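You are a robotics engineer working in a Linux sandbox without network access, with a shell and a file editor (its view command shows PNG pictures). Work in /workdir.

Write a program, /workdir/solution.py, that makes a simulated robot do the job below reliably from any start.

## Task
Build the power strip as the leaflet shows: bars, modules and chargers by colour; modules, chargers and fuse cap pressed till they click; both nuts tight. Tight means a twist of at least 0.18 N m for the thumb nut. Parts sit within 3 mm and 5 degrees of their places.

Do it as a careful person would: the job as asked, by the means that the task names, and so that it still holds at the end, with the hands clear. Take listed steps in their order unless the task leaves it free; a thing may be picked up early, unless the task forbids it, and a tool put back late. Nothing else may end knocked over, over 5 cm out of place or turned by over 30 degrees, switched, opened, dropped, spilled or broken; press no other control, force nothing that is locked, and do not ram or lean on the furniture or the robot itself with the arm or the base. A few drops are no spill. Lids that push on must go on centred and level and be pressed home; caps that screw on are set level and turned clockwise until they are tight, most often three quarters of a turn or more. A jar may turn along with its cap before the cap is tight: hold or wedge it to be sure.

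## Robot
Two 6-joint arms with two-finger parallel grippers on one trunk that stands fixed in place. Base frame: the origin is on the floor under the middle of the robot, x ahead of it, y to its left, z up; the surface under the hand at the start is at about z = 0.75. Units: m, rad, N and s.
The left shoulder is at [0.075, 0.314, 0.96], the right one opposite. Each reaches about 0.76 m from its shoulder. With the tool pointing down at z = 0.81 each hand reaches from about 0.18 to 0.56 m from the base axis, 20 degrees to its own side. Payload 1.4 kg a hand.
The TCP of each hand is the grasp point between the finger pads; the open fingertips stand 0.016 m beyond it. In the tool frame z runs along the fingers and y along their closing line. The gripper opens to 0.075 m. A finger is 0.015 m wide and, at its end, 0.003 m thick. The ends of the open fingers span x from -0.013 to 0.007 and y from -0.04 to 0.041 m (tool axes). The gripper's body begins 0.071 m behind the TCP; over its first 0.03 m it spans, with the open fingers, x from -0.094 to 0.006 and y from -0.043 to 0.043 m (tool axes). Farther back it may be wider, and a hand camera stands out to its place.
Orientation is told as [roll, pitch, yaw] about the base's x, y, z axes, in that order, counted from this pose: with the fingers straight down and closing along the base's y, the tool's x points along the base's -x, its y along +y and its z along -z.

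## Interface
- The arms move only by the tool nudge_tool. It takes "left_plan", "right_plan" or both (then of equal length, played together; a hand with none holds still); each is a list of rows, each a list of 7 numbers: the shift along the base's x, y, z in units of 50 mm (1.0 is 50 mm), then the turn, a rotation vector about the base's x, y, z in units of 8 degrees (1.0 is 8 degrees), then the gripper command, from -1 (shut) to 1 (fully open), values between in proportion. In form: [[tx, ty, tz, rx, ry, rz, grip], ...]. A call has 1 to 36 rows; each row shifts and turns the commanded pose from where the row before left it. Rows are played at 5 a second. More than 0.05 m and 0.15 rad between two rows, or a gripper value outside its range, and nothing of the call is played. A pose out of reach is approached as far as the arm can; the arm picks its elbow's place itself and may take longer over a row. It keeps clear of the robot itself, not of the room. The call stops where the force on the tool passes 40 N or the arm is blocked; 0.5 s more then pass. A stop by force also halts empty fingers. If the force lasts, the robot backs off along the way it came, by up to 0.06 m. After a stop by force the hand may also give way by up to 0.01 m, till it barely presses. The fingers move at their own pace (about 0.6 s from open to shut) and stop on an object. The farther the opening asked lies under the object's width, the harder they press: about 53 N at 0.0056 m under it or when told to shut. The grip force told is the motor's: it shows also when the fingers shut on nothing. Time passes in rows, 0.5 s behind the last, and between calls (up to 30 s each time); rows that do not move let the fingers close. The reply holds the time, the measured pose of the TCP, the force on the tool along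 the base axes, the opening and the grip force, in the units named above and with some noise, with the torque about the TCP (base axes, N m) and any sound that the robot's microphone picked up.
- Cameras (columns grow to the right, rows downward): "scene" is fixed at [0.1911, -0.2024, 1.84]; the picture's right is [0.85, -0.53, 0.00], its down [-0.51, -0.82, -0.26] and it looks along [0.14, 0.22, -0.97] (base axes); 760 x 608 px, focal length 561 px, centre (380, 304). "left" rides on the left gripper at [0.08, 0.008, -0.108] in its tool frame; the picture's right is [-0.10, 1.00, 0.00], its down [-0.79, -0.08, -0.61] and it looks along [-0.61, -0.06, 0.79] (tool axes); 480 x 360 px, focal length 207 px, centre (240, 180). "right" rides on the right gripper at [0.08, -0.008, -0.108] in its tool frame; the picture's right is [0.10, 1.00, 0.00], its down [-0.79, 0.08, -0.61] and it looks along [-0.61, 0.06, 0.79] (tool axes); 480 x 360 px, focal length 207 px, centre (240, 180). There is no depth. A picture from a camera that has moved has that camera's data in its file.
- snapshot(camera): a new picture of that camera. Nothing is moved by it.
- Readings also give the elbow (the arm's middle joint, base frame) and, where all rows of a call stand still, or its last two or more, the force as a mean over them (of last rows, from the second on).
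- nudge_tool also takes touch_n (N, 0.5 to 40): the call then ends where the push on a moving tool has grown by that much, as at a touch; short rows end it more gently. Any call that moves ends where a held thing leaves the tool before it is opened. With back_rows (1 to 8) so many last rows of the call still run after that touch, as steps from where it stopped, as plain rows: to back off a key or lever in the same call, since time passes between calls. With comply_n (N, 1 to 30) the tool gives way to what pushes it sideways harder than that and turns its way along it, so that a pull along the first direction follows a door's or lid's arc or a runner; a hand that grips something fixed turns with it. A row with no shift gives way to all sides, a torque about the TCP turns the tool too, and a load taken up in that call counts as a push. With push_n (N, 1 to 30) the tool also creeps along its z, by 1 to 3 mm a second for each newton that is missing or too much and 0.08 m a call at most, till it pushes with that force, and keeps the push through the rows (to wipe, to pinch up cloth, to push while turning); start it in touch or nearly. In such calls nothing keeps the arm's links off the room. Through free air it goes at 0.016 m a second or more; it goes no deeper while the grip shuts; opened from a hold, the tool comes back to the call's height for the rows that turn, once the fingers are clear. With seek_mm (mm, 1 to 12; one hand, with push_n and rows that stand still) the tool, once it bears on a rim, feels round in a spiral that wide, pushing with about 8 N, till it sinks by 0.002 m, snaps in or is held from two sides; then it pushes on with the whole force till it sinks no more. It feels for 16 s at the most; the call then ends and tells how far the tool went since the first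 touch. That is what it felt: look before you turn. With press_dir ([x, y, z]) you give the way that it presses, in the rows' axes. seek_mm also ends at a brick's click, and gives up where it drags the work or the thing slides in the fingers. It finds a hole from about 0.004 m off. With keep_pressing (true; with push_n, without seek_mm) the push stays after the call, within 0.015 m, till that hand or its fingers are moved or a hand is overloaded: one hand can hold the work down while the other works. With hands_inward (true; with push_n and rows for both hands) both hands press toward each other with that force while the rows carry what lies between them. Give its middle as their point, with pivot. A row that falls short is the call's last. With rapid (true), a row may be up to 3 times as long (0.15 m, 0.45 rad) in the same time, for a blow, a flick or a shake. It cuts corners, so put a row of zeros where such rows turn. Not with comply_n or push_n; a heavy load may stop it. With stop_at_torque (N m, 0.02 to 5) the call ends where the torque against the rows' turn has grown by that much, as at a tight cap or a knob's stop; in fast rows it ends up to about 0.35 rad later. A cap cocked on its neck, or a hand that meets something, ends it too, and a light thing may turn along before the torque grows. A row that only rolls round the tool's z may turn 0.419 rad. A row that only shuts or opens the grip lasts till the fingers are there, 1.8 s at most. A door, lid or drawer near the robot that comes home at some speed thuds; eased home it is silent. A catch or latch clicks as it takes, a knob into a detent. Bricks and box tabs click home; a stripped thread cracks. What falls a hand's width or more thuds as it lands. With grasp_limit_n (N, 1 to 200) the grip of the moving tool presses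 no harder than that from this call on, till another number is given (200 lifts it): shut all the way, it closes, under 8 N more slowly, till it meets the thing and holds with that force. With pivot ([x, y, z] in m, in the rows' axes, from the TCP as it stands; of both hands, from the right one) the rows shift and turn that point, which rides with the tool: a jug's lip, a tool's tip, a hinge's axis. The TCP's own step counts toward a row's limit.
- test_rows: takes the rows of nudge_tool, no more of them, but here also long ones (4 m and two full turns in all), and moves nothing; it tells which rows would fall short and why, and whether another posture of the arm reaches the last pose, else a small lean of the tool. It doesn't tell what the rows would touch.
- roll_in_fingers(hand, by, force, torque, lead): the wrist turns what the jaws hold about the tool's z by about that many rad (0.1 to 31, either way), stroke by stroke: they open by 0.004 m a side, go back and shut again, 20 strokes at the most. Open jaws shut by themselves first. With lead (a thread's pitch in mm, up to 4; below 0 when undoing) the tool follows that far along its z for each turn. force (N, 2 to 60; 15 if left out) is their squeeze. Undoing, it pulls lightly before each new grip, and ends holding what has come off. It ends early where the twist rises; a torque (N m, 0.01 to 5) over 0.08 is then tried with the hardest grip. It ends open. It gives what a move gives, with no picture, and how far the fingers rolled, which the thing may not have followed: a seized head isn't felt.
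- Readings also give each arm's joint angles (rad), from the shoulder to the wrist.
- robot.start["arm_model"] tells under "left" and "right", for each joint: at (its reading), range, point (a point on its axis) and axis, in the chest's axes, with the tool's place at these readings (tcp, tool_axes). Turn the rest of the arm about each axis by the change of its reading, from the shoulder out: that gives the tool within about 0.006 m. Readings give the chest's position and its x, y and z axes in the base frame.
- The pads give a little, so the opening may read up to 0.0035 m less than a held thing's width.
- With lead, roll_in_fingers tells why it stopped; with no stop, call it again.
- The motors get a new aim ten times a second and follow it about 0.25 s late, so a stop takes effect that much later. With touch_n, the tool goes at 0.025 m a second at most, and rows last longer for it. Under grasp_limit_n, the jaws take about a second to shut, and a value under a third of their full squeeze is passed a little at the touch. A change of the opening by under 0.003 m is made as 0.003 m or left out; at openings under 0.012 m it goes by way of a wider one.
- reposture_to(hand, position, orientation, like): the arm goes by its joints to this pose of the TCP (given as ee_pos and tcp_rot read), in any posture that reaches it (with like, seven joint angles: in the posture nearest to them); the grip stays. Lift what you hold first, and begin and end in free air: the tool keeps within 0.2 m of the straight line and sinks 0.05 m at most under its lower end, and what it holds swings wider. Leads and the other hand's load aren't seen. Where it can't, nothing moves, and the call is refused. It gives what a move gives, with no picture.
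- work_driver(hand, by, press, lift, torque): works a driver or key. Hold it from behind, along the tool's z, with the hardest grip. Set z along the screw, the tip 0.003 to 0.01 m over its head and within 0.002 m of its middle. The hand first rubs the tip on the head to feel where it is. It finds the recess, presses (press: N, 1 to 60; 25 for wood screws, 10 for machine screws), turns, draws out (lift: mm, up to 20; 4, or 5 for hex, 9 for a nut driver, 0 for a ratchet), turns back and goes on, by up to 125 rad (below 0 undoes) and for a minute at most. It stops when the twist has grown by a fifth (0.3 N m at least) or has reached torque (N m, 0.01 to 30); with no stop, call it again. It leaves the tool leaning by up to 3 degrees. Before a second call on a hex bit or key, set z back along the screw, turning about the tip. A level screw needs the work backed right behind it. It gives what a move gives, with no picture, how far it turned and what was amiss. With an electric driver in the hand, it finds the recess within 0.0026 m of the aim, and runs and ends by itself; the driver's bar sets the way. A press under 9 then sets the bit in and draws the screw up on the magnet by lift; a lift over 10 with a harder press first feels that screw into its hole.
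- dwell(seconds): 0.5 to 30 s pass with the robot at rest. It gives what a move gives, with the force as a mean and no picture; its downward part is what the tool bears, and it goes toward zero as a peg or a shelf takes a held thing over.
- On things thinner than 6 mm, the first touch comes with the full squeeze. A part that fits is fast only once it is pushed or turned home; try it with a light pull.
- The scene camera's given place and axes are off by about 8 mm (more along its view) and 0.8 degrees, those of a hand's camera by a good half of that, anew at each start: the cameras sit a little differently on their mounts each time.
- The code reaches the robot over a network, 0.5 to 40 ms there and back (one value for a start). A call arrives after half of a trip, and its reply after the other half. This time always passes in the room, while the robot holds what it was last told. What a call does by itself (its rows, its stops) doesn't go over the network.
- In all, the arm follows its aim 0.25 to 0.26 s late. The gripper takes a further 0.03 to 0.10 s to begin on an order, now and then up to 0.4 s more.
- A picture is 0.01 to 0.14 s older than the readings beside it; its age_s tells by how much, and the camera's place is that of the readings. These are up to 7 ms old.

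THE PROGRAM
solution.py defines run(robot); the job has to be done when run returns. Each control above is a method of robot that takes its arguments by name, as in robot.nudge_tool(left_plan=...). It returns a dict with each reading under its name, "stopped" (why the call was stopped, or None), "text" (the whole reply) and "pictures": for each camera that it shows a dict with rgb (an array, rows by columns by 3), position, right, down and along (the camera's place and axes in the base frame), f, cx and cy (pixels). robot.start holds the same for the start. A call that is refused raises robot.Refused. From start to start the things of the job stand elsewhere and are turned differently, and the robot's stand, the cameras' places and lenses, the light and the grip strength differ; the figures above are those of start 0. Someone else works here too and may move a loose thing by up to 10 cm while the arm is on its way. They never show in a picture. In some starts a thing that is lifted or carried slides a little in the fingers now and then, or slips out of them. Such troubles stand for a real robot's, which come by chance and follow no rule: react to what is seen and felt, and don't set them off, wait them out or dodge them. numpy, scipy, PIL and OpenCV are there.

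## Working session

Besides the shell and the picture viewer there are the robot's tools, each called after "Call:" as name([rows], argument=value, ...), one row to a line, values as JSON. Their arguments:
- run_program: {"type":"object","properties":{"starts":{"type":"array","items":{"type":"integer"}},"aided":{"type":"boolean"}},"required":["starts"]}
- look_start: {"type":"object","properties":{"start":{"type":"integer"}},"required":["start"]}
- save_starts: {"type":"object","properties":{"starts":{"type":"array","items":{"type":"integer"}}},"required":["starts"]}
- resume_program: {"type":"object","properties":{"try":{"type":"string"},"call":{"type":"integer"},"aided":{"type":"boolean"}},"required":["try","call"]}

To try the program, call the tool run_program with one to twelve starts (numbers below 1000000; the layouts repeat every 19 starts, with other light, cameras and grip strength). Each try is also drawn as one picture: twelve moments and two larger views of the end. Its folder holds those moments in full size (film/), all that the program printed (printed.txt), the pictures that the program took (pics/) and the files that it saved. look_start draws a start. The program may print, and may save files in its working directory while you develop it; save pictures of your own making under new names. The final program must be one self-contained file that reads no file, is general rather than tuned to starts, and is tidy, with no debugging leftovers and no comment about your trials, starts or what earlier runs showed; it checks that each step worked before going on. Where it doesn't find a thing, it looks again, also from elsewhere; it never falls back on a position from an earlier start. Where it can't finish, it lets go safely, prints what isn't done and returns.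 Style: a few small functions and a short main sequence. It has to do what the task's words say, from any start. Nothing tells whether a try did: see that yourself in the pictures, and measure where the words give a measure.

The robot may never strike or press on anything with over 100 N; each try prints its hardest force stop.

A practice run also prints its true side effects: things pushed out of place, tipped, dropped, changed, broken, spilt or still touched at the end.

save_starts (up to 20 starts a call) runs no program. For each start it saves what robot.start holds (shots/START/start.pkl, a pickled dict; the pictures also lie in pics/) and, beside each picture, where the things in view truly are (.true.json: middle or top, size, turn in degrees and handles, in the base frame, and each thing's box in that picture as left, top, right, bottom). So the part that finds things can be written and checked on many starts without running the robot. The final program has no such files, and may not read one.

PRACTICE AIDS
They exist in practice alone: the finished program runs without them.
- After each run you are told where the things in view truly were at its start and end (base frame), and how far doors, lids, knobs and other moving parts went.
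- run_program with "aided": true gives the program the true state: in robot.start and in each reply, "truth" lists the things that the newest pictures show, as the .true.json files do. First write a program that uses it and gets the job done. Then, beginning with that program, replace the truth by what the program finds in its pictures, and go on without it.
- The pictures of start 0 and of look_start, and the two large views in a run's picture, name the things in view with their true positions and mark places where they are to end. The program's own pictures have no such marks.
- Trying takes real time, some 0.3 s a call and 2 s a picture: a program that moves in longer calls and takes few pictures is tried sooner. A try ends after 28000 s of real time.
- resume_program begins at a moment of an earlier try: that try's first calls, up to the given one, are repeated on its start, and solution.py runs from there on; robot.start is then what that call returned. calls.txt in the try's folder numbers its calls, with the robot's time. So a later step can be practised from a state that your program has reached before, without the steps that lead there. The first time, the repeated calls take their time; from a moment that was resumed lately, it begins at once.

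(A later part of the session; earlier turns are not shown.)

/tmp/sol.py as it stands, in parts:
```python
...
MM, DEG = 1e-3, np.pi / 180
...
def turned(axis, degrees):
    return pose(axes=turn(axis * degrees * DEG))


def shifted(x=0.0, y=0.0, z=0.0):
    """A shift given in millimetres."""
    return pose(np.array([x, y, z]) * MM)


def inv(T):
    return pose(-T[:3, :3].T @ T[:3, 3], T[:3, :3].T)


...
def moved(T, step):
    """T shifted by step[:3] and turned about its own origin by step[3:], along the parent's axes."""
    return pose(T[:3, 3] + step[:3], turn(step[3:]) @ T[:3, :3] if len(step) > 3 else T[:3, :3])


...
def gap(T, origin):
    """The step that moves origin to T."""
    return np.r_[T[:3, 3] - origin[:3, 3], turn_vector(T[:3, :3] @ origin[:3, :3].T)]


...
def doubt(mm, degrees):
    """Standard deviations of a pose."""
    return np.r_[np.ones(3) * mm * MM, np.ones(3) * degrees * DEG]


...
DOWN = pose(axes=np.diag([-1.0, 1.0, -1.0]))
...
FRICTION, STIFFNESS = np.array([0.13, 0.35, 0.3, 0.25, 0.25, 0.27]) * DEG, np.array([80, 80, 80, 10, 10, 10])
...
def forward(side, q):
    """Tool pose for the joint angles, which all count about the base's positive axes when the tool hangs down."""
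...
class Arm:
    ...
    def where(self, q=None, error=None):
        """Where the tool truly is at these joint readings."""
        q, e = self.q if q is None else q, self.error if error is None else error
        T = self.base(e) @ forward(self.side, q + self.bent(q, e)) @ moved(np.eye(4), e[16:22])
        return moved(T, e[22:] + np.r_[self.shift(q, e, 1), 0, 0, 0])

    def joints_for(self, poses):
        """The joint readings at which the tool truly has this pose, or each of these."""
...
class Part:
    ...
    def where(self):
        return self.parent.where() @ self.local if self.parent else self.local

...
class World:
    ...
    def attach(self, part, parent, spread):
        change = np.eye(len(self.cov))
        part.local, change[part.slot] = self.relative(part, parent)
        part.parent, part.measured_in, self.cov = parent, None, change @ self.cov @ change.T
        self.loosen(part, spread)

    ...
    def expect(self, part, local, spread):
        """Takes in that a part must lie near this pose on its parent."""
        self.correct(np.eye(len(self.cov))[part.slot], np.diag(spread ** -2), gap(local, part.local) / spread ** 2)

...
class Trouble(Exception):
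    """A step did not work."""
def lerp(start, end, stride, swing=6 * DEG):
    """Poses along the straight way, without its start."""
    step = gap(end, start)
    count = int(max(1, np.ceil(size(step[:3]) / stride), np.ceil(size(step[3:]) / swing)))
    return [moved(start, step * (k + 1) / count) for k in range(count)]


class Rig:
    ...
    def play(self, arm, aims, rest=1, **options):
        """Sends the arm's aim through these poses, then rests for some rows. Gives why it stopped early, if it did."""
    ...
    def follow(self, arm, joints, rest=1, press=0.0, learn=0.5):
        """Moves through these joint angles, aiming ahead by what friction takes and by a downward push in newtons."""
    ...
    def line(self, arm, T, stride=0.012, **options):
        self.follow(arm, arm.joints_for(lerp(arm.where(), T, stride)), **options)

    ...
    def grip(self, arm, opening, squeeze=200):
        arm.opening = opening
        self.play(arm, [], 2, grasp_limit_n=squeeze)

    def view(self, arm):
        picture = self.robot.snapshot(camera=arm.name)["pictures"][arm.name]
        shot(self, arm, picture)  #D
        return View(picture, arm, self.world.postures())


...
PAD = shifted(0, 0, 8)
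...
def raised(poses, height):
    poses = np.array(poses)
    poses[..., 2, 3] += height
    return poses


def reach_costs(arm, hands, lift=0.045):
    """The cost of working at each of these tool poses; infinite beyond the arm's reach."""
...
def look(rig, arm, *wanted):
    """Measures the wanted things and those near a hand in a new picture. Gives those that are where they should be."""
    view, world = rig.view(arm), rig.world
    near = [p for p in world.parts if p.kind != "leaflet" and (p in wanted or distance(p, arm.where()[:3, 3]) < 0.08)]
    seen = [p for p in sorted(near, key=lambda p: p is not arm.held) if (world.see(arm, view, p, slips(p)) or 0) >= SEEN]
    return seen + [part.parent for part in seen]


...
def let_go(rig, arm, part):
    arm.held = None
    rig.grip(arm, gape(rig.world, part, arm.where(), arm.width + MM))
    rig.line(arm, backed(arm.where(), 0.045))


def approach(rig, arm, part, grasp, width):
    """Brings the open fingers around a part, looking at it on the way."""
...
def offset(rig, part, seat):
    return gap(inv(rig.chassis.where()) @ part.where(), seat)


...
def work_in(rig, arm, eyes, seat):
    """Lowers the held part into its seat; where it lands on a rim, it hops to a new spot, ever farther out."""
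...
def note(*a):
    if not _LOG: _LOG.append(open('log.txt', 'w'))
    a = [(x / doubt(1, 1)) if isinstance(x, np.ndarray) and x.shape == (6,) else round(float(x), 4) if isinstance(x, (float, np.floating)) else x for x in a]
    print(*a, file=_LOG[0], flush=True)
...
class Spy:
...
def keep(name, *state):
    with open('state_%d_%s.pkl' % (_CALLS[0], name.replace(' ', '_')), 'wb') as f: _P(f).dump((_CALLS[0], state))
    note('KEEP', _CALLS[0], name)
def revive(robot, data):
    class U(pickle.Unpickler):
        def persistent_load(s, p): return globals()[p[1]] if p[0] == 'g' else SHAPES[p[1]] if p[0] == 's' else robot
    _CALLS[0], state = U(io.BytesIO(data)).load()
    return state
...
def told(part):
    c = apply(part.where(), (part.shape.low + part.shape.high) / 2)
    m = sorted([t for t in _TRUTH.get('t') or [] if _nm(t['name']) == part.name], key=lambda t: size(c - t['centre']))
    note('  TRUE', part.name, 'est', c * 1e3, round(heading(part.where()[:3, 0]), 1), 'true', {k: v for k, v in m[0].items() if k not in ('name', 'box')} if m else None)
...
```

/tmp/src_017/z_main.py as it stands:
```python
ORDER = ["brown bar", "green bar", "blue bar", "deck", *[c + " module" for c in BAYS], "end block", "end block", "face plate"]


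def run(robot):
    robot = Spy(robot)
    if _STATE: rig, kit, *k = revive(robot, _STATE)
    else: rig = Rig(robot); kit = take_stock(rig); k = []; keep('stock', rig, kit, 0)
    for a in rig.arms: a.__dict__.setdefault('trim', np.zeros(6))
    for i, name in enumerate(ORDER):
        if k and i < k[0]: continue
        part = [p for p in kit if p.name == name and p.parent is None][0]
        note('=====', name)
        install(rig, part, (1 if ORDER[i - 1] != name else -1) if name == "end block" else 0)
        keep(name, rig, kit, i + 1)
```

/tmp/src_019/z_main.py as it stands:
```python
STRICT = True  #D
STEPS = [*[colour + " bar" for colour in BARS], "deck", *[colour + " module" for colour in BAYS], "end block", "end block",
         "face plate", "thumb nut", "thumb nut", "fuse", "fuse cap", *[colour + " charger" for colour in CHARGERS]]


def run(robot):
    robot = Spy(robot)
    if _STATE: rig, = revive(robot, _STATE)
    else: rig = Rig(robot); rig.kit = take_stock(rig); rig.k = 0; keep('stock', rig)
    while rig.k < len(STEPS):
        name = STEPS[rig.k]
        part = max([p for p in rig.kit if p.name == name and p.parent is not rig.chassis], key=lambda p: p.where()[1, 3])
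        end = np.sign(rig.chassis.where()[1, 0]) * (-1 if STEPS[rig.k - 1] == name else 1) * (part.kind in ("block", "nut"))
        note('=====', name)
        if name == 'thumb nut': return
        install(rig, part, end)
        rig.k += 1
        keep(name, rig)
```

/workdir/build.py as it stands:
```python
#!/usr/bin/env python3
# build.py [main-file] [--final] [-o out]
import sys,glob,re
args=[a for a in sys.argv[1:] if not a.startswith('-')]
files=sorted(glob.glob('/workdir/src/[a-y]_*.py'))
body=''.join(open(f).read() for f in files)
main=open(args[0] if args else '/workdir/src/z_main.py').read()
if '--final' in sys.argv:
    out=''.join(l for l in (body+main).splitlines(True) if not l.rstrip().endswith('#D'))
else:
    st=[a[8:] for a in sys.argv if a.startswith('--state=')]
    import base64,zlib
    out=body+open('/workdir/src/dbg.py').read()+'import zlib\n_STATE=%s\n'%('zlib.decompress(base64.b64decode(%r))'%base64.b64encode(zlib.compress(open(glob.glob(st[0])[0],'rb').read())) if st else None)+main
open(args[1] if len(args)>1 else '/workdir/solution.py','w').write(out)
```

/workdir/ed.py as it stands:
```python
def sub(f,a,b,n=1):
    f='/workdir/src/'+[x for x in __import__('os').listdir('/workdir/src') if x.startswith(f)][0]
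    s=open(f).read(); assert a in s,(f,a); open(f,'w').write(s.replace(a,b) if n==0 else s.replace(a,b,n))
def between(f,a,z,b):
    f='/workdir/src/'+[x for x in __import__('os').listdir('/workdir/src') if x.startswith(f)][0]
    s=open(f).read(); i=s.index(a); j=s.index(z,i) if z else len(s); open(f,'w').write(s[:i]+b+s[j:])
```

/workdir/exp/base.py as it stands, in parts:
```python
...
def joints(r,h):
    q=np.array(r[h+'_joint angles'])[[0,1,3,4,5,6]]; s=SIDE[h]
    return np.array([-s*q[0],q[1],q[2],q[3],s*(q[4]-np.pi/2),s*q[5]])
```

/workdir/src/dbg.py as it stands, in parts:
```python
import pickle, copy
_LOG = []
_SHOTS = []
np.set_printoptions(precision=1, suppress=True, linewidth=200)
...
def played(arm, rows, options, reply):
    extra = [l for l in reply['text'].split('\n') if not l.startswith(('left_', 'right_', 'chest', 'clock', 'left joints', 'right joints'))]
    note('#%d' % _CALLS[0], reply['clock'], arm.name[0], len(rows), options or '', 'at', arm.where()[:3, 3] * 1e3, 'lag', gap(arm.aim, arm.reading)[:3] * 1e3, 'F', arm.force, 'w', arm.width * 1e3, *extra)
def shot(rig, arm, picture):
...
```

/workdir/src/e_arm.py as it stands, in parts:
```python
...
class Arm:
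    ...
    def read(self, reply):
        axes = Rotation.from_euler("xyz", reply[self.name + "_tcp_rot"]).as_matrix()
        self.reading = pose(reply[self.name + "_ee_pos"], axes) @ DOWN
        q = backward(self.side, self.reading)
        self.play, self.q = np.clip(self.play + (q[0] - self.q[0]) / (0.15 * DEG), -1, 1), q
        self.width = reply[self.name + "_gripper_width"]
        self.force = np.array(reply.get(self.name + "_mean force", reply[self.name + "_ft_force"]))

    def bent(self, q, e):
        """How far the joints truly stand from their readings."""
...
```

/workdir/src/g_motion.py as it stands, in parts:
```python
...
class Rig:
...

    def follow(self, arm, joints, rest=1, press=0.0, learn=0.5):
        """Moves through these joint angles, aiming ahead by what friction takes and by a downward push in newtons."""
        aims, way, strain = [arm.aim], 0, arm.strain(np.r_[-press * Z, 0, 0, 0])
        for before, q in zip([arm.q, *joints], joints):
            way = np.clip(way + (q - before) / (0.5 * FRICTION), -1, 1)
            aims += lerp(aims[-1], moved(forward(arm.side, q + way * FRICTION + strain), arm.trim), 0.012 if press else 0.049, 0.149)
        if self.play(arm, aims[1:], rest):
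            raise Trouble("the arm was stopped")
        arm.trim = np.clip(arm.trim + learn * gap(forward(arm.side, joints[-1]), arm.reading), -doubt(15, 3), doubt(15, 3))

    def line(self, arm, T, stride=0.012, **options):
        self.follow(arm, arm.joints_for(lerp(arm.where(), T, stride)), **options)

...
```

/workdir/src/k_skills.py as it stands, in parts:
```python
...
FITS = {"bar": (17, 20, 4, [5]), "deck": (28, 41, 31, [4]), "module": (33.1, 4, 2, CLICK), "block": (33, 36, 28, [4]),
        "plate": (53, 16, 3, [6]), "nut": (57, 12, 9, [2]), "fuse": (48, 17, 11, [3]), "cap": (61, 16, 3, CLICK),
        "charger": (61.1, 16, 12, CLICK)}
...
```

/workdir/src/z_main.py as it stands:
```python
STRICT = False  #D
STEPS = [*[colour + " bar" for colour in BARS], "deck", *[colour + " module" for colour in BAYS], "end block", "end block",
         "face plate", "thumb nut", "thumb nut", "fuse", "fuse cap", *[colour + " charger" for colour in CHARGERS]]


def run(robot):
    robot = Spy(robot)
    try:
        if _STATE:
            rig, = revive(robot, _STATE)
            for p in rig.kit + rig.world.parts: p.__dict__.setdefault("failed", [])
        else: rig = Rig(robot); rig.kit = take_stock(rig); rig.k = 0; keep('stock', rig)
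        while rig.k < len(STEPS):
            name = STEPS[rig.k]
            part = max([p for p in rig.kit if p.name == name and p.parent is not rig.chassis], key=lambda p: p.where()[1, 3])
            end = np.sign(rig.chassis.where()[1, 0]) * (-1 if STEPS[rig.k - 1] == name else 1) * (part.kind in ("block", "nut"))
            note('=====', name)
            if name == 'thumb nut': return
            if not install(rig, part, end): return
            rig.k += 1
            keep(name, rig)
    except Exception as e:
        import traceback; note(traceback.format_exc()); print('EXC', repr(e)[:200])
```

```bash
cd /workdir && python3 - <<'E'
from ed import *
sub('e_','''reply[self.name + "_ft_force"]))
''','''reply[self.name + "_ft_force"]))
        self.twist = reply[self.name + "_ft_torque"][2]
''')
between('g_','    def follow(','    def line(','''    def follow(self, arm, joints, rest=1, press=0.0, twist=0.0, learn=0.5, **stop):
        """Moves through these joint angles, aiming ahead by what friction takes, a downward push (N) and a clockwise twist (N m).

        Tells whether it ended early at a stop that was asked for."""
        aims, way, strain = [arm.aim], 0, arm.strain(np.r_[-press * Z, -twist * Z])
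        for before, q in zip([arm.q, *joints], joints):
            way = np.clip(way + (q - before) / (0.5 * FRICTION), -1, 1)
            aims += lerp(aims[-1], moved(forward(arm.side, q + way * FRICTION + strain), arm.trim), 0.012 if press else 0.049, 0.149)
        stopped = self.play(arm, aims[1:], rest, **stop)
        if stopped and not stop:
            raise Trouble("the arm was stopped")
        arm.trim = np.clip(arm.trim + learn * gap(forward(arm.side, joints[-1]), arm.reading), -doubt(15, 3), doubt(15, 3))
        return bool(stopped)

''')
sub('k_','"nut": (57, 12, 9, [2])','"nut": (61.4, 7.6, 2.5, [2])')
sub('dbg',"'w', arm.width * 1e3,","'w', arm.width * 1e3, *(['T', arm.twist, 'lagz', gap(arm.aim, arm.reading)[5] / DEG] if _TW else []),")
sub('dbg',"_LOG = []","_LOG = []\n_TW = []")
E
cat > exp/e13.py <<'E'
STRICT=True
def run(robot):
  robot = Spy(robot); rig, part, arm, seat = revive(robot, _STATE); w = rig.world; _TW.append(1)
  try:
    seat = raised(seat, 4.4 * MM)
    work_in(rig, arm, [arm], seat)
    rig.world.attach(part, rig.chassis, doubt(1.5, 2))
    let_go(rig, arm, part)
    seen = part in look(rig, arm, part)
    note("PLACED", part.name, seen, offset(rig, part, seat)); told(part); told(rig.chassis)
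    rig.world.expect(part, seat, doubt((.3, .3, 1), (0.3, 0.3, 30)))
    keep('nut', rig, part, arm, seat)
    G=np.array([shifted(z=8)@turned(Z,y)@turned(Y,-p)@DOWN@inv(PAD) for y in np.arange(22.5,360,45) for p in range(0,31,5)])
    R=np.array([turned(Z,-a) for a in np.linspace(0,90,13)])
    c=np.array([reach_costs(a,part.where()@R[:,None]@G,.01).mean(0) for a in w.arms]); a,g=np.unravel_index(c.argmin(),c.shape)
    arm=w.arms[a]; approach(rig, arm, part, G[g], .0264); opening=arm.opening
    J=arm.joints_for(part.where()@R@G[g])
    for k in range(50):
        rig.grip(arm, 0, 8)
        if rig.follow(arm, J[1:], press=2, learn=0, stop_at_torque=.12): break
        if k % 6 == 0: rig.view(arm); told(part)
        rig.grip(arm, opening); rig.follow(arm, J[::-1], learn=0.3)
    rig.view(arm); told(part); told(rig.chassis)
    keep('snug', rig, part, arm, seat)
  except Exception as e:
    import traceback; note(traceback.format_exc()); print('EXC', repr(e)[:200])
E
python3 build.py exp/e13.py '--state=runs/024_start40/state_592*'
```

```text
(no output)
```

Call:
resume_program(try="024_start40", call=592, aided=true)

```text
start 40: the program ran to its end; ended at 1002 s after 124 calls; force stops 0; side effects: rail nut1 is still touched; picture: runs/025_start40/film.png
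truly, at the start (base frame, m): strip chassis middle [0.388, -0.029, 0.784], turned -87.0 degrees; brown bus bar middle [0.496, 0.162, 0.761], turned -87.0 degrees; green bus bar middle [0.529, 0.164, 0.761], turned -87.0 degrees; blue bus bar middle [0.463, 0.16, 0.761], turned -87.0 degrees; module deck middle [0.541, -0.195, 0.766], turned -94.0 degrees; face plate middle [0.253, -0.08, 0.764], turned -82.0 degrees; end block middle [0.358, -0.256, 0.761], turned -93.0 degrees; end block middle [0.331, -0.453, 0.76], turned 4.0 degrees; fuse module middle [0.246, 0.267, 0.766], turned -74.0 degrees; lamp module middle [0.314, 0.272, 0.765], turned -81.0 degrees; white socket module middle [0.227, 0.366, 0.764], turned 22.0 degrees; red socket module middle [0.399, 0.227, 0.764], turned -87.0 degrees; blue socket module middle [0.248, 0.178, 0.764], turned 59.0 degrees; usb module middle [0.414, 0.467, 0.764], turned 73.0 degrees; thumb nut middle [0.296, -0.369, 0.758], turned -33.0 degrees; thumb nut middle [0.438, -0.291, 0.758], turned -173.0 degrees
truly, at the end (base frame, m): strip chassis middle [0.388, -0.029, 0.784], turned -87.0 degrees; module deck middle [0.388, -0.028, 0.782], turned -87.0 degrees; face plate middle [0.388, -0.028, 0.805], turned -87.0 degrees; end block middle [0.379, 0.144, 0.793], turned -86.0 degrees; end block middle [0.397, -0.201, 0.793], turned 93.0 degrees; cartridge fuse middle [0.398, 0.307, 0.769], turned -87.0 degrees; fuse module middle [0.382, 0.097, 0.799], turned -87.0 degrees; lamp module middle [0.384, 0.047, 0.799], turned -87.0 degrees; white socket module middle [0.387, -0.003, 0.797], turned -87.0 degrees; red socket module middle [0.389, -0.053, 0.797], turned -86.0 degrees; blue socket module middle [0.392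, -0.103, 0.797], turned 93.0 degrees; usb module middle [0.394, -0.153, 0.797], turned -87.0 degrees; thumb nut middle [0.296, -0.369, 0.758], turned -33.0 degrees; thumb nut middle [0.396, -0.2, 0.815], turned -35.0 degrees; fuse cap middle [0.571, 0.257, 0.762], turned 107.0 degrees; white test charger middle [0.492, -0.507, 0.761], turned -33.0 degrees
```

```bash
cd /workdir && ./lg 025 '^see|shot|grasp_limit| r 14 at' 260 | cut -c1-260; cat runs/025_start40/printed.txt
```

```text
#594 739.1 r 3 at [ 395.3 -198.4 839.2] lag [ 1.9 -0.3 0.3] F [0.9 0. 1.3] w 26.0 T 0.02 lagz -0.2673
 off 11.8 [-0.6 -0.8 7. -0.2 0. 0.1] [0. 0.] False [0.9 0. 1.3]
#596 741.2 r 3 at [ 395.2 -199. 837.8] lag [ 2.4 -0.6 -2.5] F [-1.2 -0.7 1.8] w 26.0 T 0.01 lagz -0.2831
 off 7.4 [ 0. -0.9 5.6 -0.1 -0. 0. ] [0. 0.] False [-1.2 -0.7 1.8]
#598 743.4 r 3 at [ 395.3 -198.9 837.7] lag [ 2.6 -0.5 -4.1] F [-0.5 -0.6 1.2] w 26.0 T 0.0 lagz -0.2773
 off 5.8 [-0. -0.8 5.5 -0.2 -0.1 -0. ] [0. 0.] False [-0.5 -0.6 1.2]
#600 745.4 r 3 at [ 395.8 -198.9 832.9] lag [ 2.2 0.5 -2.5] F [-2.1 -0.1 4.1] w 26.0 T 0.02 lagz -0.0333
 off 5.7 [ 0. -0.4 0.8 -0.4 -0.1 -0. ] [0. 0.] False [-2.1 -0.1 4.1]
#602 747.3 r 2 at [ 395.1 -199.2 833. ] lag [ 1.9 0.7 -1.2] F [-1.7 0.4 0.9] w 26.0 T 0.02 lagz 0.1375
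 off [ 0.3 -1.1 0.8 -0.5 -0. -0.2]
#603 748.4 r 3 at [ 394.8 -199.1 833. ] lag [-0.2 0.6 -1.7] F [-2.1 -0.4 0.5] w 26.0 T 0.02 lagz -0.1726
#604 749.3 r 2 at [ 395.1 -199.3 833.1] lag [1.2 1.3 0.4] F [-1.9 -0.8 -1.7] w 26.0 T 0.04 lagz -0.1159
PRESSED False [ 0.3 -1.3 0.9 -0.8 -0. -0.2]
#606 752.0 r 5 at [ 397.2 -199.4 879.6] lag [3.9 1.2 4.4] F [0.2 0.1 0.6] w 40.9 T -0.01 lagz -0.2502
PLACED thumb nut True [-0.4 -1.6 -0.1 -0.5 0.4 -0.5]
 TRUE thumb nut est [ 394.7 -198.4 820. ] -162.4 true {[0.397, -0.2, 0.821], 'yaw': -27.0, 'tilt': 0}
 TRUE chassis est [387.1 -27. 785.6] -87.0 true {[0.388, -0.029, 0.784], 'yaw': -87.0, 'tilt': 0}
KEEP 607 nut
route right 13 0.0 0.044
#608 756.1 r 15 at [ 396.8 -198.9 871.3] lag [2.8 1.4 1.7] F [-1.2 -0.5 0.1] w 50.8 T 0.02 lagz -0.6683
#610 757.8 r 3 at [ 396.9 -199.1 852.5] lag [ 0.5 -0.3 -1.1] F [0.7 0.6 1. ] w 39.8 T -0.06 lagz 0.1253
 miss [ 1.5 0.2 0.3 0.2 -0. -0.1]
#611 758.7 r 2 at [ 396.8 -199.7 852.1] lag [1.1 0.3 3.3] F [ 0.8 0.2 -0.8] w 39.8 T 0.02 lagz -0.0998
 miss [ 1.4 -0.4 -0.1 -0. -0. -0.3]
#613 760.5 r 3 at [ 395.4 -200. 829.4] lag [ 0.4 0.4 -1. ] F [ 0.8 -0.1 0.9] w 39.8 T 0.0 lagz 0.1899
 miss [-0.1 -0.7 0.2 0. 0.1 -0.1]
#615 765.8 r 13 {'stop_at_torque': 0.12} at [ 394.7 -197.8 827. ] lag [1.5 0.3 1.8] F [-0.2 -0.7 0.7] w 26.6 T 0.0 lagz -0.8673
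 TRUE thumb nut est [ 395.5 -199.3 821.8] -162.3 true {[0.397, -0.2, 0.821], 'yaw': -116.0, 'tilt': 0}
#618 770.2 r 14 at [ 396.2 -199.7 829.1] lag [0.8 1.7 3.3] F [-1.1 0.7 0.2] w 40.7 T -0.01 lagz 0.44
#620 775.2 r 13 {'stop_at_torque': 0.12} at [ 395.3 -198.5 828.9] lag [ 0.7 0.2 -0. ] F [0.1 0. 2.7] w 26.6 T -0.05 lagz -0.6304
#622 779.7 r 14 at [ 394.7 -199.7 829.1] lag [2.1 1.6 3.4] F [ 0.2 0. -0.8] w 40.7 T 0.0 lagz 0.274
#624 784.5 r 13 {'stop_at_torque': 0.12} at [ 395.6 -198.9 828.8] lag [0.7 0.5 0.2] F [0.5 0.5 2.8] w 26.6 T 0.03 lagz -0.922
#626 788.9 r 14 at [ 394.8 -200.3 828.2] lag [2.2 2.2 4.4] F [-0.2 -0.1 0.2] w 40.7 T 0.0 lagz 0.2698
#628 794.0 r 13 {'stop_at_torque': 0.12} at [ 394.7 -198. 828. ] lag [ 1.9 -0.4 1.2] F [ 0.8 -0.2 2.6] w 26.6 T -0.01 lagz -0.9254
#630 798.4 r 14 at [ 394.2 -201.3 827.9] lag [3. 3.2 5.1] F [0.2 0.1 0.4] w 40.7 T 0.0 lagz 0.6082
#632 803.9 r 13 {'stop_at_torque': 0.12} at [ 394.8 -198.3 828.5] lag [2.2 0.1 1.1] F [0.4 0.7 2.2] w 26.6 T 0.01 lagz -0.712
#634 808.3 r 14 at [ 394.9 -199.6 830. ] lag [2.7 1.9 3.5] F [ 0.4 0.6 -0.7] w 40.7 T 0.0 lagz 0.476
#636 813.3 r 13 {'stop_at_torque': 0.12} at [ 395.3 -198.8 829.7] lag [ 1.7 1. -0. ] F [ 0.2 -0.1 0.2] w 26.4 T -0.01 lagz -0.5151
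#638 817.7 r 14 at [ 395.4 -200.3 828.4] lag [2.4 2.5 4.9] F [ 0.9 0.6 -0.9] w 40.5 T 0.02 lagz 0.6196
#640 824.0 r 13 {'stop_at_torque': 0.12} at [ 395.7 -198.8 828.4] lag [1.5 0.5 1.4] F [1.4 0. 1.7] w 26.6 T 0.03 lagz -0.5093
 TRUE thumb nut est [ 395.5 -199.3 821.8] -162.3 true {[0.397, -0.2, 0.82], 'yaw': 64.0, 'tilt': 0}
#643 828.2 r 14 at [ 395.6 -200. 829.4] lag [2.2 2.3 4.2] F [-1.6 -0.2 -0.6] w 40.7 T -0.03 lagz 0.2822
#645 834.0 r 13 {'stop_at_torque': 0.12} at [ 396.4 -199.7 829.2] lag [0.7 1.5 0.6] F [1.1 0.2 2.2] w 26.4 T 0.05 lagz -0.6801
#647 838.5 r 14 at [ 396.8 -200. 828.9] lag [1. 2.3 4.7] F [0.8 0. 0.2] w 40.5 T -0.02 lagz 0.3976
#649 843.5 r 13 {'stop_at_torque': 0.12} at [ 395.8 -199.4 828.8] lag [1. 1.2 1.2] F [ 0.5 -0.7 3.8] w 26.4 T 0.03 lagz -0.6871
#651 848.0 r 14 at [ 394.7 -200.6 828.2] lag [2.7 2.9 5.6] F [ 0.9 0.2 -0.8] w 40.5 T -0.05 lagz 0.506
#653 853.0 r 13 {'stop_at_torque': 0.12} at [ 394.9 -198.3 827.6] lag [1.9 1.3 2.9] F [0.8 0.2 1.4] w 26.6 T -0.01 lagz -0.5435
#655 857.4 r 14 at [ 393.9 -200.2 829.5] lag [3.8 2.7 4.7] F [ 0.4 -0.9 -0.5] w 40.7 T 0.02 lagz 0.4205
#657 862.5 r 13 {'stop_at_torque': 0.12} at [ 394.9 -198.7 829.6] lag [2.4 1.6 1. ] F [1.8 0.1 1.4] w 26.4 T 0.0 lagz -0.5497
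#659 866.9 r 14 at [ 395.5 -201. 830.2] lag [2.6 3.6 3.9] F [0.8 0.8 1. ] w 40.5 T 0.0 lagz 0.299
#661 873.5 r 13 {'stop_at_torque': 0.12} at [ 395. -197.9 829.2] lag [2.4 0.6 0.9] F [0.4 0.1 2.6] w 26.4 T 0.01 lagz -0.5306
#663 878.0 r 14 at [ 394.5 -200.1 828.1] lag [3.6 3. 5.8] F [0.4 0.3 0.4] w 40.5 T 0.01 lagz 0.3741
#665 883.0 r 13 {'stop_at_torque': 0.12} at [ 394.8 -198.6 828.6] lag [2.8 2. 2.1] F [1.3 0.2 1.6] w 26.4 T 0.01 lagz -0.5952
 TRUE thumb nut est [ 395.5 -199.3 821.8] -162.3 true {[0.396, -0.2, 0.818], 'yaw': -116.0, 'tilt': 0}
#668 887.4 r 14 at [ 394.7 -199.4 828.5] lag [3.8 2.4 5.8] F [ 1. 0.1 -0.5] w 40.5 T -0.03 lagz 0.5976
#670 892.5 r 13 {'stop_at_torque': 0.12} at [ 394.8 -198.5 828.6] lag [3. 1.8 2.4] F [ 0.9 -0.1 2. ] w 26.4 T 0.04 lagz -0.475
#672 896.9 r 14 at [ 394.2 -200.1 829.5] lag [4.5 2.9 5.1] F [ 0.8 -0.1 0.3] w 40.5 T 0.0 lagz 0.6604
#674 902.3 r 13 {'stop_at_torque': 0.12} at [ 395.2 -198.8 829.4] lag [3. 2.1 1.6] F [0.8 0.1 0.6] w 26.4 T 0.03 lagz -0.7566
#676 906.8 r 14 at [ 394.5 -200.9 829.7] lag [4.6 3.7 4.9] F [ 2.4 1.7 -0.6] w 40.5 T -0.02 lagz 0.8374
#678 913.4 r 13 {'stop_at_torque': 0.12} at [ 394.7 -197.8 828.9] lag [4. 0.3 1.7] F [ 0. -0.2 1.9] w 26.4 T 0.01 lagz -0.3678
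#680 917.9 r 14 at [ 395.1 -199.9 829.8] lag [4.3 3. 4.7] F [1.5 0.2 0. ] w 40.5 T 0.02 lagz 0.477
#682 922.9 r 13 {'stop_at_torque': 0.12} at [ 395.4 -199.3 829.2] lag [3.2 2.9 1.6] F [-0.3 0.3 1.2] w 26.4 T 0.01 lagz -0.7557
#684 927.3 r 14 at [ 394.6 -199.8 829. ] lag [4.9 2.9 5.4] F [ 1.6 -0.5 0.3] w 40.5 T -0.04 lagz 0.7819
#686 932.7 r 13 {'stop_at_torque': 0.12} at [ 395.2 -199.4 829.3] lag [3.9 1.8 1.4] F [-2.1 0.7 -0.3] w 26.4 T 0.08 lagz -0.5767
#688 937.2 r 14 at [ 394.7 -201.1 829.4] lag [5.1 4.1 5.1] F [0. 0.1 0.4] w 40.5 T -0.02 lagz 0.5
#690 943.8 r 13 {'stop_at_torque': 0.12} at [ 394.6 -198.4 829.3] lag [4.8 1.2 1.4] F [1. 0.8 3.2] w 26.4 T 0.07 lagz -0.6129
 TRUE thumb nut est [ 395.5 -199.3 821.8] -162.3 true {[0.396, -0.2, 0.817], 'yaw': 64.0, 'tilt': 0}
#693 948.2 r 14 at [ 394.3 -200. 828.2] lag [5.7 3.4 6.3] F [ 1.3 -0.6 0.1] w 40.5 T 0.0 lagz 0.4611
#695 953.3 r 13 {'stop_at_torque': 0.12} at [ 395.3 -198.9 828. ] lag [4.3 2.5 3.3] F [ 2. -0.8 2.3] w 26.4 T 0.01 lagz -0.428
#697 957.7 r 14 at [ 395.6 -200.7 829.9] lag [4.8 4.1 5. ] F [ 1.3 0.5 -0.3] w 40.5 T 0.01 lagz 0.7071
#699 963.1 r 13 {'stop_at_torque': 0.12} at [ 395.4 -199.1 829.8] lag [4.3 2.2 1.2] F [ 0.3 -0.4 3.4] w 26.6 T -0.02 lagz -0.436
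#701 967.6 r 14 at [ 395.1 -200. 829.6] lag [5.3 3.6 5.2] F [1.5 0.6 0.3] w 40.7 T -0.02 lagz 0.6972
#703 973.4 r 13 {'stop_at_torque': 0.12} at [ 395.2 -199. 828.9] lag [4.7 2. 1.9] F [ 1.3 -0.1 2.4] w 26.4 T 0.03 lagz -0.5787
#705 977.8 r 14 at [ 394.9 -201.2 827.9] lag [5.6 4.8 6.8] F [-0.5 -1.2 0.6] w 40.5 T 0.01 lagz 0.5535
#707 984.8 r 13 {'stop_at_torque': 0.12} at [ 395.3 -199.1 827.9] lag [4.7 2.5 3.4] F [ 0.7 -0.5 1.7] w 26.4 T 0.0 lagz -0.3717
#709 989.3 r 14 at [ 395.2 -199.9 830.2] lag [5.5 3.9 5. ] F [ 0.7 1.2 -0.5] w 40.5 T -0.03 lagz 0.587
#711 994.7 r 13 {'stop_at_torque': 0.12} at [ 395.2 -198.7 829.5] lag [4.8 2.7 1.7] F [0.4 0.1 2.9] w 26.6 T 0.08 lagz -1.2401
#713 999.1 r 14 at [ 394.8 -199. 827.7] lag [6. 2.9 7.2] F [ 0.7 0.8 -0.3] w 40.7 T 0.01 lagz 0.9263
#715 1002.1 r 13 {'stop_at_torque': 0.12} at [ 394.7 -199.2 828.7] lag [0. 0. 0.] F [0.4 1. 1.8] w 26.6 T -0.12 lagz 0.0 stopped in row 3 (right hand): the torque grew by the amount asked; the commanded pose is now the measured one
 TRUE thumb nut est [ 395.5 -199.3 821.8] -162.3 true {[0.396, -0.2, 0.815], 'yaw': -35.0, 'tilt': 0}
 TRUE chassis est [387. -27.2 785.6] -87.0 true {[0.388, -0.029, 0.784], 'yaw': -87.0, 'tilt': 0}
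KEEP 716 snug
```

```bash
cd /workdir && cat > exp/e14.py <<'E'
STRICT=True
def run(robot):
  robot = Spy(robot); rig, part, arm, seat = revive(robot, _STATE); w = rig.world; _TW.append(1)
  try:
    T0=arm.where(); rig.grip(arm, 0)
    for tw in [.1,.15,.2,.2,.25,.25,.25,.3,.3,.3,.3,.35,.35,.4,.4,.45,.45,.5,.5,.6,.6,.7,.7,.8,.8,.9,1,1,1.2,1.2,1.5]:
        rig.heard=''
        rig.follow(arm,[arm.q],rest=2,press=2,twist=tw,learn=0); note('TW',tw,gap(arm.where(),T0))
        if tw in (.3,.5,.7,1): rig.view(arm); told(part); told(rig.chassis)
        if 'heard' in rig.heard: break
  except Exception as e:
    import traceback; note(traceback.format_exc()); print('EXC', repr(e)[:200])
E
python3 build.py exp/e14.py '--state=runs/025_start40/state_716*'
```

```text
(no output)
```

Call:
resume_program(try="025_start40", call=716, aided=true)

```text
start 40: the program ran to its end; ended at 1038 s after 42 calls; force stops 0; side effects: rail nut1 is still touched; picture: runs/026_start40/film.png
truly, at the start (base frame, m): strip chassis middle [0.388, -0.029, 0.784], turned -87.0 degrees; brown bus bar middle [0.496, 0.162, 0.761], turned -87.0 degrees; green bus bar middle [0.529, 0.164, 0.761], turned -87.0 degrees; blue bus bar middle [0.463, 0.16, 0.761], turned -87.0 degrees; module deck middle [0.541, -0.195, 0.766], turned -94.0 degrees; face plate middle [0.253, -0.08, 0.764], turned -82.0 degrees; end block middle [0.358, -0.256, 0.761], turned -93.0 degrees; end block middle [0.331, -0.453, 0.76], turned 4.0 degrees; fuse module middle [0.246, 0.267, 0.766], turned -74.0 degrees; lamp module middle [0.314, 0.272, 0.765], turned -81.0 degrees; white socket module middle [0.227, 0.366, 0.764], turned 22.0 degrees; red socket module middle [0.399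, 0.227, 0.764], turned -87.0 degrees; blue socket module middle [0.248, 0.178, 0.764], turned 59.0 degrees; usb module middle [0.414, 0.467, 0.764], turned 73.0 degrees; thumb nut middle [0.296, -0.369, 0.758], turned -33.0 degrees; thumb nut middle [0.438, -0.291, 0.758], turned -173.0 degrees
truly, at the end (base frame, m): strip chassis middle [0.387, -0.029, 0.784], turned -87.0 degrees; module deck middle [0.388, -0.028, 0.782], turned -87.0 degrees; face plate middle [0.388, -0.028, 0.805], turned -87.0 degrees; end block middle [0.379, 0.144, 0.793], turned -86.0 degrees; end block middle [0.397, -0.201, 0.793], turned 93.0 degrees; cartridge fuse middle [0.398, 0.307, 0.769], turned -87.0 degrees; fuse module middle [0.382, 0.097, 0.799], turned -87.0 degrees; lamp module middle [0.384, 0.047, 0.799], turned -87.0 degrees; white socket module middle [0.387, -0.003, 0.797], turned -87.0 degrees; red socket module middle [0.389, -0.053, 0.797], turned -86.0 degrees; blue socket module middle [0.392, -0.103, 0.797], turned 93.0 degrees; usb module middle [0.394, -0.153, 0.797], turned -87.0 degrees; thumb nut middle [0.296, -0.369, 0.758], turned -33.0 degrees; thumb nut middle [0.396, -0.2, 0.815], turned -57.0 degrees; fuse cap middle [0.571, 0.257, 0.762], turned 107.0 degrees; white test charger middle [0.492, -0.507, 0.761], turned -33.0 degrees
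```

```bash
cd /workdir && ./lg 026 '^see|shot|grasp_limit' 260 | sed -E 's/ at \[.* F / F /'; cat runs/026_start40/printed.txt
```

```text
#718 1004.1 r 3 F [1.9 0. 2.6] w 26.0 T -0.04 lagz -0.6451
TW 0.1 [ 0.3 0.2 -0.1 0. -0. -0. ]
#719 1005.2 r 3 F [2.2 0.1 2.8] w 26.0 T 0.02 lagz -1.0244
TW 0.15 [ 0.2 0.2 -0.1 0.1 -0.1 0. ]
#720 1006.4 r 3 F [0.5 0.5 1.3] w 26.0 T -0.04 lagz -1.2893
TW 0.2 [ 0.2 0.2 -0.1 0.1 -0.1 0. ]
#721 1007.5 r 3 F [0.9 0.7 1.8] w 26.0 T 0.0 lagz -1.2893
TW 0.2 [ 0.2 0.2 -0.1 0.1 -0.1 0. ]
#722 1008.6 r 3 F [ 2. -0.4 2.7] w 26.0 T -0.05 lagz -1.383
TW 0.25 [ 0.1 0.2 -0.1 0.1 -0.2 -0.2]
#723 1009.7 r 3 F [ 1.5 -0.7 2. ] w 26.0 T 0.04 lagz -1.6116
TW 0.25 [ 0.1 0.3 -0.1 0.1 -0.3 -0.1]
#724 1010.9 r 3 F [-0.5 -0.8 1.7] w 26.0 T 0.01 lagz -1.727
TW 0.25 [ 0.2 0.1 -0.1 0. -0.2 -0.1]
#725 1012.0 r 3 F [ 2. -0.1 2.8] w 26.0 T 0.05 lagz -1.7044
TW 0.3 [-0. 0.1 -0.2 0.2 -0.3 -0.2]
 TRUE thumb nut est [ 395.5 -199.3 821.8] -162.3 true {[0.396, -0.2, 0.815], 'yaw': -34.0, 'tilt': 0}
 TRUE chassis est [387. -27.2 785.6] -87.0 true {[0.388, -0.029, 0.784], 'yaw': -87.0, 'tilt': 0}
#727 1013.1 r 3 F [ 1. -0.2 1.8] w 26.0 T 0.12 lagz -1.9337
TW 0.3 [-0. 0.1 -0.2 0.2 -0.3 -0.2]
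 TRUE thumb nut est [ 395.5 -199.3 821.8] -162.3 true {[0.396, -0.2, 0.815], 'yaw': -34.0, 'tilt': 0}
 TRUE chassis est [387. -27.2 785.6] -87.0 true {[0.388, -0.029, 0.784], 'yaw': -87.0, 'tilt': 0}
#729 1014.3 r 3 F [ 1.2 -0.1 1.9] w 26.0 T 0.07 lagz -1.9337
TW 0.3 [-0. 0.1 -0.2 0.2 -0.3 -0.2]
 TRUE thumb nut est [ 395.5 -199.3 821.8] -162.3 true {[0.396, -0.2, 0.815], 'yaw': -34.0, 'tilt': 0}
 TRUE chassis est [387. -27.2 785.6] -87.0 true {[0.388, -0.029, 0.784], 'yaw': -87.0, 'tilt': 0}
#731 1015.4 r 3 F [ 0.7 -0.1 1.8] w 26.0 T 0.07 lagz -1.9337
TW 0.3 [ 0. 0.1 -0.2 0.2 -0.3 -0.2]
 TRUE thumb nut est [ 395.5 -199.3 821.8] -162.3 true {[0.396, -0.2, 0.815], 'yaw': -34.0, 'tilt': 0}
 TRUE chassis est [387. -27.2 785.6] -87.0 true {[0.388, -0.029, 0.784], 'yaw': -87.0, 'tilt': 0}
#733 1016.6 r 3 F [ 1.7 -0.4 3.8] w 26.0 T 0.05 lagz -2.256
TW 0.35 [ 0. 0.1 -0.3 0.2 -0.3 -0.2]
#734 1017.7 r 3 F [ 1.5 -0.2 2.7] w 26.0 T 0.07 lagz -2.256
TW 0.35 [ 0. 0.1 -0.3 0.2 -0.3 -0.2]
#735 1018.8 r 3 F [ 0.3 -0.7 3.2] w 26.0 T 0.12 lagz -2.4637
TW 0.4 [ 0. 0.2 -0.3 0.2 -0.3 -0.3]
#736 1019.9 r 3 F [ 1. -1. 3.8] w 26.0 T 0.13 lagz -2.5782
TW 0.4 [ 0. 0.2 -0.3 0.2 -0.3 -0.3]
#737 1021.0 r 3 F [ 2.2 -0.5 3.3] w 26.0 T 0.12 lagz -2.7293
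TW 0.45 [ 0. 0. -0.3 0.1 -0.3 -0.5]
#738 1022.1 r 3 F [ 1.9 -1.2 3.4] w 26.0 T 0.13 lagz -2.901
TW 0.45 [ 0. 0. -0.3 0.1 -0.3 -0.5]
#739 1023.3 r 3 F [ 2.4 -0.7 3.9] w 26.0 T 0.14 lagz -2.9934
TW 0.5 [ 0.1 -0.2 -0.3 0.2 -0.3 -0.7]
 TRUE thumb nut est [ 395.5 -199.3 821.8] -162.3 true {[0.396, -0.2, 0.815], 'yaw': -35.0, 'tilt': 0}
 TRUE chassis est [387. -27.2 785.6] -87.0 true {[0.387, -0.029, 0.784], 'yaw': -87.0, 'tilt': 0}
#741 1024.4 r 3 F [ 2.1 -1. 4. ] w 26.0 T 0.13 lagz -3.1655
TW 0.5 [ 0.1 -0.2 -0.3 0.2 -0.3 -0.8]
 TRUE thumb nut est [ 395.5 -199.3 821.8] -162.3 true {[0.396, -0.2, 0.815], 'yaw': -35.0, 'tilt': 0}
 TRUE chassis est [387. -27.2 785.6] -87.0 true {[0.387, -0.029, 0.784], 'yaw': -87.0, 'tilt': 0}
#743 1025.6 r 3 F [ 1.1 -0.7 2.2] w 26.0 T 0.23 lagz -3.3525
TW 0.6 [ 0.1 -0.7 -0.1 0.1 -0.3 -1.3]
#744 1026.7 r 3 F [ 0.5 -0.5 2. ] w 26.0 T 0.24 lagz -3.5807
TW 0.6 [ 0.1 -0.7 -0.1 0.1 -0.3 -1.6]
#745 1027.8 r 3 F [ 1.8 -0.3 3.9] w 26.0 T 0.21 lagz -3.5967
TW 0.7 [ 0.2 -0.7 -0.1 0.1 -0.3 -2.5]
 TRUE thumb nut est [ 395.5 -199.3 821.8] -162.3 true {[0.396, -0.2, 0.815], 'yaw': -36.0, 'tilt': 0}
 TRUE chassis est [387. -27.2 785.6] -87.0 true {[0.387, -0.029, 0.784], 'yaw': -87.0, 'tilt': 0}
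#747 1029.0 r 3 F [ 1.1 -0.1 3. ] w 26.0 T 0.23 lagz -3.596
TW 0.7 [ 0.1 -0.8 -0.1 0.1 -0.4 -3.4]
 TRUE thumb nut est [ 395.5 -199.3 821.8] -162.3 true {[0.396, -0.2, 0.815], 'yaw': -37.0, 'tilt': 0}
 TRUE chassis est [387. -27.2 785.6] -87.0 true {[0.387, -0.029, 0.784], 'yaw': -87.0, 'tilt': 0}
#749 1030.1 r 3 F [ 2.1 -0.4 4.5] w 26.0 T 0.25 lagz -3.554
TW 0.8 [ 0.2 -0.8 -0.1 0. -0.5 -5. ]
#750 1031.2 r 3 F [ 2.3 -0.1 4.6] w 26.0 T 0.25 lagz -3.5543
TW 0.8 [ 0.1 -0.8 -0. 0.1 -0.7 -6.6]
#751 1032.3 r 3 F [ 2.3 -0.4 4.8] w 26.0 T 0.24 lagz -4.0265
TW 0.9 [-0. -0.8 -0.1 0.2 -0.9 -8.4]
#752 1033.5 r 3 F [ 0.7 -0. 2.8] w 26.0 T 0.29 lagz -4.2701
TW 1 [ 0.1 -0.9 -0.1 0.1 -1.1 -10.6]
 TRUE thumb nut est [ 395.5 -199.3 821.8] -162.3 true {[0.396, -0.2, 0.815], 'yaw': -44.0, 'tilt': 0}
 TRUE chassis est [387. -27.2 785.6] -87.0 true {[0.387, -0.029, 0.784], 'yaw': -87.0, 'tilt': 0}
#754 1034.6 r 3 F [ 1.8 -0.8 1.6] w 26.0 T 0.36 lagz -4.3278
TW 1 [ 0. -0.7 -0.1 0.2 -1.2 -12.7]
 TRUE thumb nut est [ 395.5 -199.3 821.8] -162.3 true {[0.396, -0.2, 0.815], 'yaw': -46.0, 'tilt': 0}
 TRUE chassis est [387. -27.2 785.6] -87.0 true {[0.387, -0.029, 0.784], 'yaw': -87.0, 'tilt': 0}
#756 1035.8 r 3 F [ 0.8 -0.6 1.6] w 26.0 T 0.39 lagz -4.5287
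TW 1.2 [ -0.1 -0.8 -0.3 0.1 -1.2 -15.9]
#757 1036.9 r 3 F [ 0.9 -0.4 2.7] w 26.0 T 0.38 lagz -4.7587
TW 1.2 [ -0.1 -0.7 -0.3 0.1 -1.3 -18.9]
#758 1038.0 r 3 F [ 0.4 -0.8 0.6] w 26.0 T 0.48 lagz -5.1453
TW 1.5 [ -0.1 -0.6 -0.3 -0. -1.3 -23.4]
```

```bash
cd /workdir && sed -i 's/for tw in \[.*\]:/for tw in np.arange(.5,3,.15):/; s/if tw in (.3,.5,.7,1):/if tw>1.5:/' exp/e14.py && python3 build.py exp/e14.py '--state=runs/025_start40/state_716*'
```

```text
(no output)
```

Call:
resume_program(try="025_start40", call=716, aided=true)

```text
start 40: the program ran to its end; ended at 1023 s after 28 calls; force stops 0; side effects: rail nut1 is still touched; picture: runs/027_start40/film.png
truly, at the start (base frame, m): strip chassis middle [0.388, -0.029, 0.784], turned -87.0 degrees; brown bus bar middle [0.496, 0.162, 0.761], turned -87.0 degrees; green bus bar middle [0.529, 0.164, 0.761], turned -87.0 degrees; blue bus bar middle [0.463, 0.16, 0.761], turned -87.0 degrees; module deck middle [0.541, -0.195, 0.766], turned -94.0 degrees; face plate middle [0.253, -0.08, 0.764], turned -82.0 degrees; end block middle [0.358, -0.256, 0.761], turned -93.0 degrees; end block middle [0.331, -0.453, 0.76], turned 4.0 degrees; fuse module middle [0.246, 0.267, 0.766], turned -74.0 degrees; lamp module middle [0.314, 0.272, 0.765], turned -81.0 degrees; white socket module middle [0.227, 0.366, 0.764], turned 22.0 degrees; red socket module middle [0.399, 0.227, 0.764], turned -87.0 degrees; blue socket module middle [0.248, 0.178, 0.764], turned 59.0 degrees; usb module middle [0.414, 0.467, 0.764], turned 73.0 degrees; thumb nut middle [0.296, -0.369, 0.758], turned -33.0 degrees; thumb nut middle [0.438, -0.291, 0.758], turned -173.0 degrees
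truly, at the end (base frame, m): strip chassis middle [0.389, -0.029, 0.785], turned -87.0 degrees; module deck middle [0.389, -0.028, 0.783], turned -87.0 degrees; face plate middle [0.39, -0.028, 0.806], turned -87.0 degrees; end block middle [0.38, 0.144, 0.794], turned -86.0 degrees; end block middle [0.398, -0.201, 0.794], turned 93.0 degrees; cartridge fuse middle [0.398, 0.307, 0.769], turned -87.0 degrees; fuse module middle [0.383, 0.097, 0.8], turned -87.0 degrees; lamp module middle [0.386, 0.047, 0.799], turned -87.0 degrees; white socket module middle [0.388, -0.003, 0.798], turned -87.0 degrees; red socket module middle [0.391, -0.053, 0.798], turned -86.0 degrees; blue socket module middle [0.393, -0.103, 0.798], turned 93.0 degrees; usb module middle [0.396, -0.153, 0.798], turned -87.0 degrees; thumb nut middle [0.296, -0.369, 0.758], turned -33.0 degrees; thumb nut middle [0.398, -0.2, 0.816], turned -91.0 degrees; fuse cap middle [0.571, 0.257, 0.762], turned 107.0 degrees; white test charger middle [0.492, -0.507, 0.761], turned -33.0 degrees
```

```bash
cd /workdir && ./lg 027 '^see|shot|grasp_limit|TRUE thumb' 260 | sed -E 's/ at \[.* F / F /; s/est \[.*true//' | paste -sd' ' | sed 's/#/\n#/g'; cat runs/027_start40/printed.txt
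```

```text
#718 1004.1 r 3 F [ 2.1 -0.5 3.8] w 26.0 T 0.18 lagz -2.593 TW 0.5 [ 0.1 -0.4 -0.1 0. -0. -0.5] 
#719 1005.2 r 3 F [ 1.4 -0.7 4. ] w 26.0 T 0.26 lagz -3.3899 TW 0.65 [ 0. -0.5 -0.2 -0.1 -0.1 -1.3] 
#720 1006.4 r 3 F [ 2.3 -0.7 4.3] w 26.0 T 0.24 lagz -3.4394 TW 0.8 [-0. -0.5 -0.2 0. -0.3 -3. ] 
#721 1007.5 r 3 F [ 2. -0.1 4.4] w 26.0 T 0.26 lagz -3.6618 TW 0.95 [-0. -0.6 -0.3 0. -0.5 -5.5] 
#722 1008.6 r 3 F [ 2.1 -0.5 3.3] w 26.0 T 0.28 lagz -3.769 TW 1.1 [-0. -0.6 -0.2 0.1 -0.8 -8.8] 
#723 1009.7 r 3 F [ 2.3 -0.1 3.4] w 26.0 T 0.34 lagz -4.1623 TW 1.25 [ -0.1 -0.6 -0.3 0.3 -1.1 -12.7] 
#724 1010.8 r 3 F [ 0.8 -0.9 2.7] w 26.0 T 0.37 lagz -4.7279 TW 1.4 [ 0. -0.5 -0.4 0.2 -1.2 -17. ] 
#725 1012.0 r 3 F [ 0.5 -0.3 2.8] w 26.0 T 0.45 lagz -4.7789 TW 1.55 [ 0. -0.6 -0.3 0.2 -1.2 -22.2]  TRUE chassis  {[0.388, -0.029, 0.784], 'yaw': -87.0, 'tilt': 0} 
#727 1013.1 r 3 F [ 1.2 -0. 3.1] w 26.0 T 0.56 lagz -5.4597 TW 1.7 [ 0.1 -0.4 -0.3 0.2 -1.2 -27.7]  TRUE chassis  {[0.388, -0.029, 0.784], 'yaw': -87.0, 'tilt': 0} 
#729 1014.2 r 3 F [ 0.1 -0.7 2.5] w 26.0 T 0.59 lagz -6.2545 TW 1.85 [ 0.1 -0.5 -0.2 -0. -1. -33.4]  TRUE chassis  {[0.388, -0.029, 0.784], 'yaw': -87.0, 'tilt': 0} 
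#731 1015.4 r 3 F [-1.9 -1.3 1.3] w 26.0 T 0.62 lagz -6.7064 TW 2.0 [ 0.3 -0.2 -0.2 -0.2 -0.9 -39.6]  TRUE chassis  {[0.388, -0.029, 0.784], 'yaw': -87.0, 'tilt': 0} 
#733 1016.5 r 3 F [ 0.2 -0.8 2.4] w 26.2 T 0.78 lagz -7.4448 TW 2.15 [ 0.6 -0.3 -0.3 -0.4 -0.6 -46. ]  TRUE chassis  {[0.388, -0.029, 0.784], 'yaw': -87.0, 'tilt': 0} 
#735 1017.6 r 3 F [-1. -1.5 1.4] w 26.2 T 0.84 lagz -8.0118 TW 2.3 [ 0.9 -0.3 -0.3 -0.7 -0.3 -52.8]  TRUE chassis  {[0.388, -0.029, 0.785], 'yaw': -87.0, 'tilt': 0} 
#737 1018.8 r 3 F [-2.2 -1.5 0.8] w 26.4 T 0.91 lagz -8.6367 TW 2.45 [ 1.3 -0.5 -0.4 -1. 0.4 -60. ]  TRUE chassis  {[0.388, -0.029, 0.785], 'yaw': -87.0, 'tilt': 0} 
#739 1019.9 r 3 F [-2.5 -2.1 0.2] w 27.5 T 0.76 lagz -7.4306 TW 2.6 [ 2.7 -1.3 -0.5 -1.3 1.5 -69.3]  TRUE chassis  {[0.388, -0.029, 0.784], 'yaw': -87.0, 'tilt': 0} 
#741 1021.3 r 4 F [-3.2 -2. 0.8] w 27.9 T 0.49 lagz -5.793 TW 2.75 [ 4.6 -3.2 -0.8 -2. 3.1 -81.2]  TRUE chassis  {[0.388, -0.029, 0.785], 'yaw': -87.0, 'tilt': 0} 
#743 1022.6 r 4 F [-3.2 -2.2 3.1] w 26.2 T 0.11 lagz -3.6854 TW 2.9 [ 7.3 -7.2 -0.1 -3.5 5.3 -96.1]  TRUE chassis  {[0.389, -0.029, 0.785], 'yaw': -87.0, 'tilt': 2}
```

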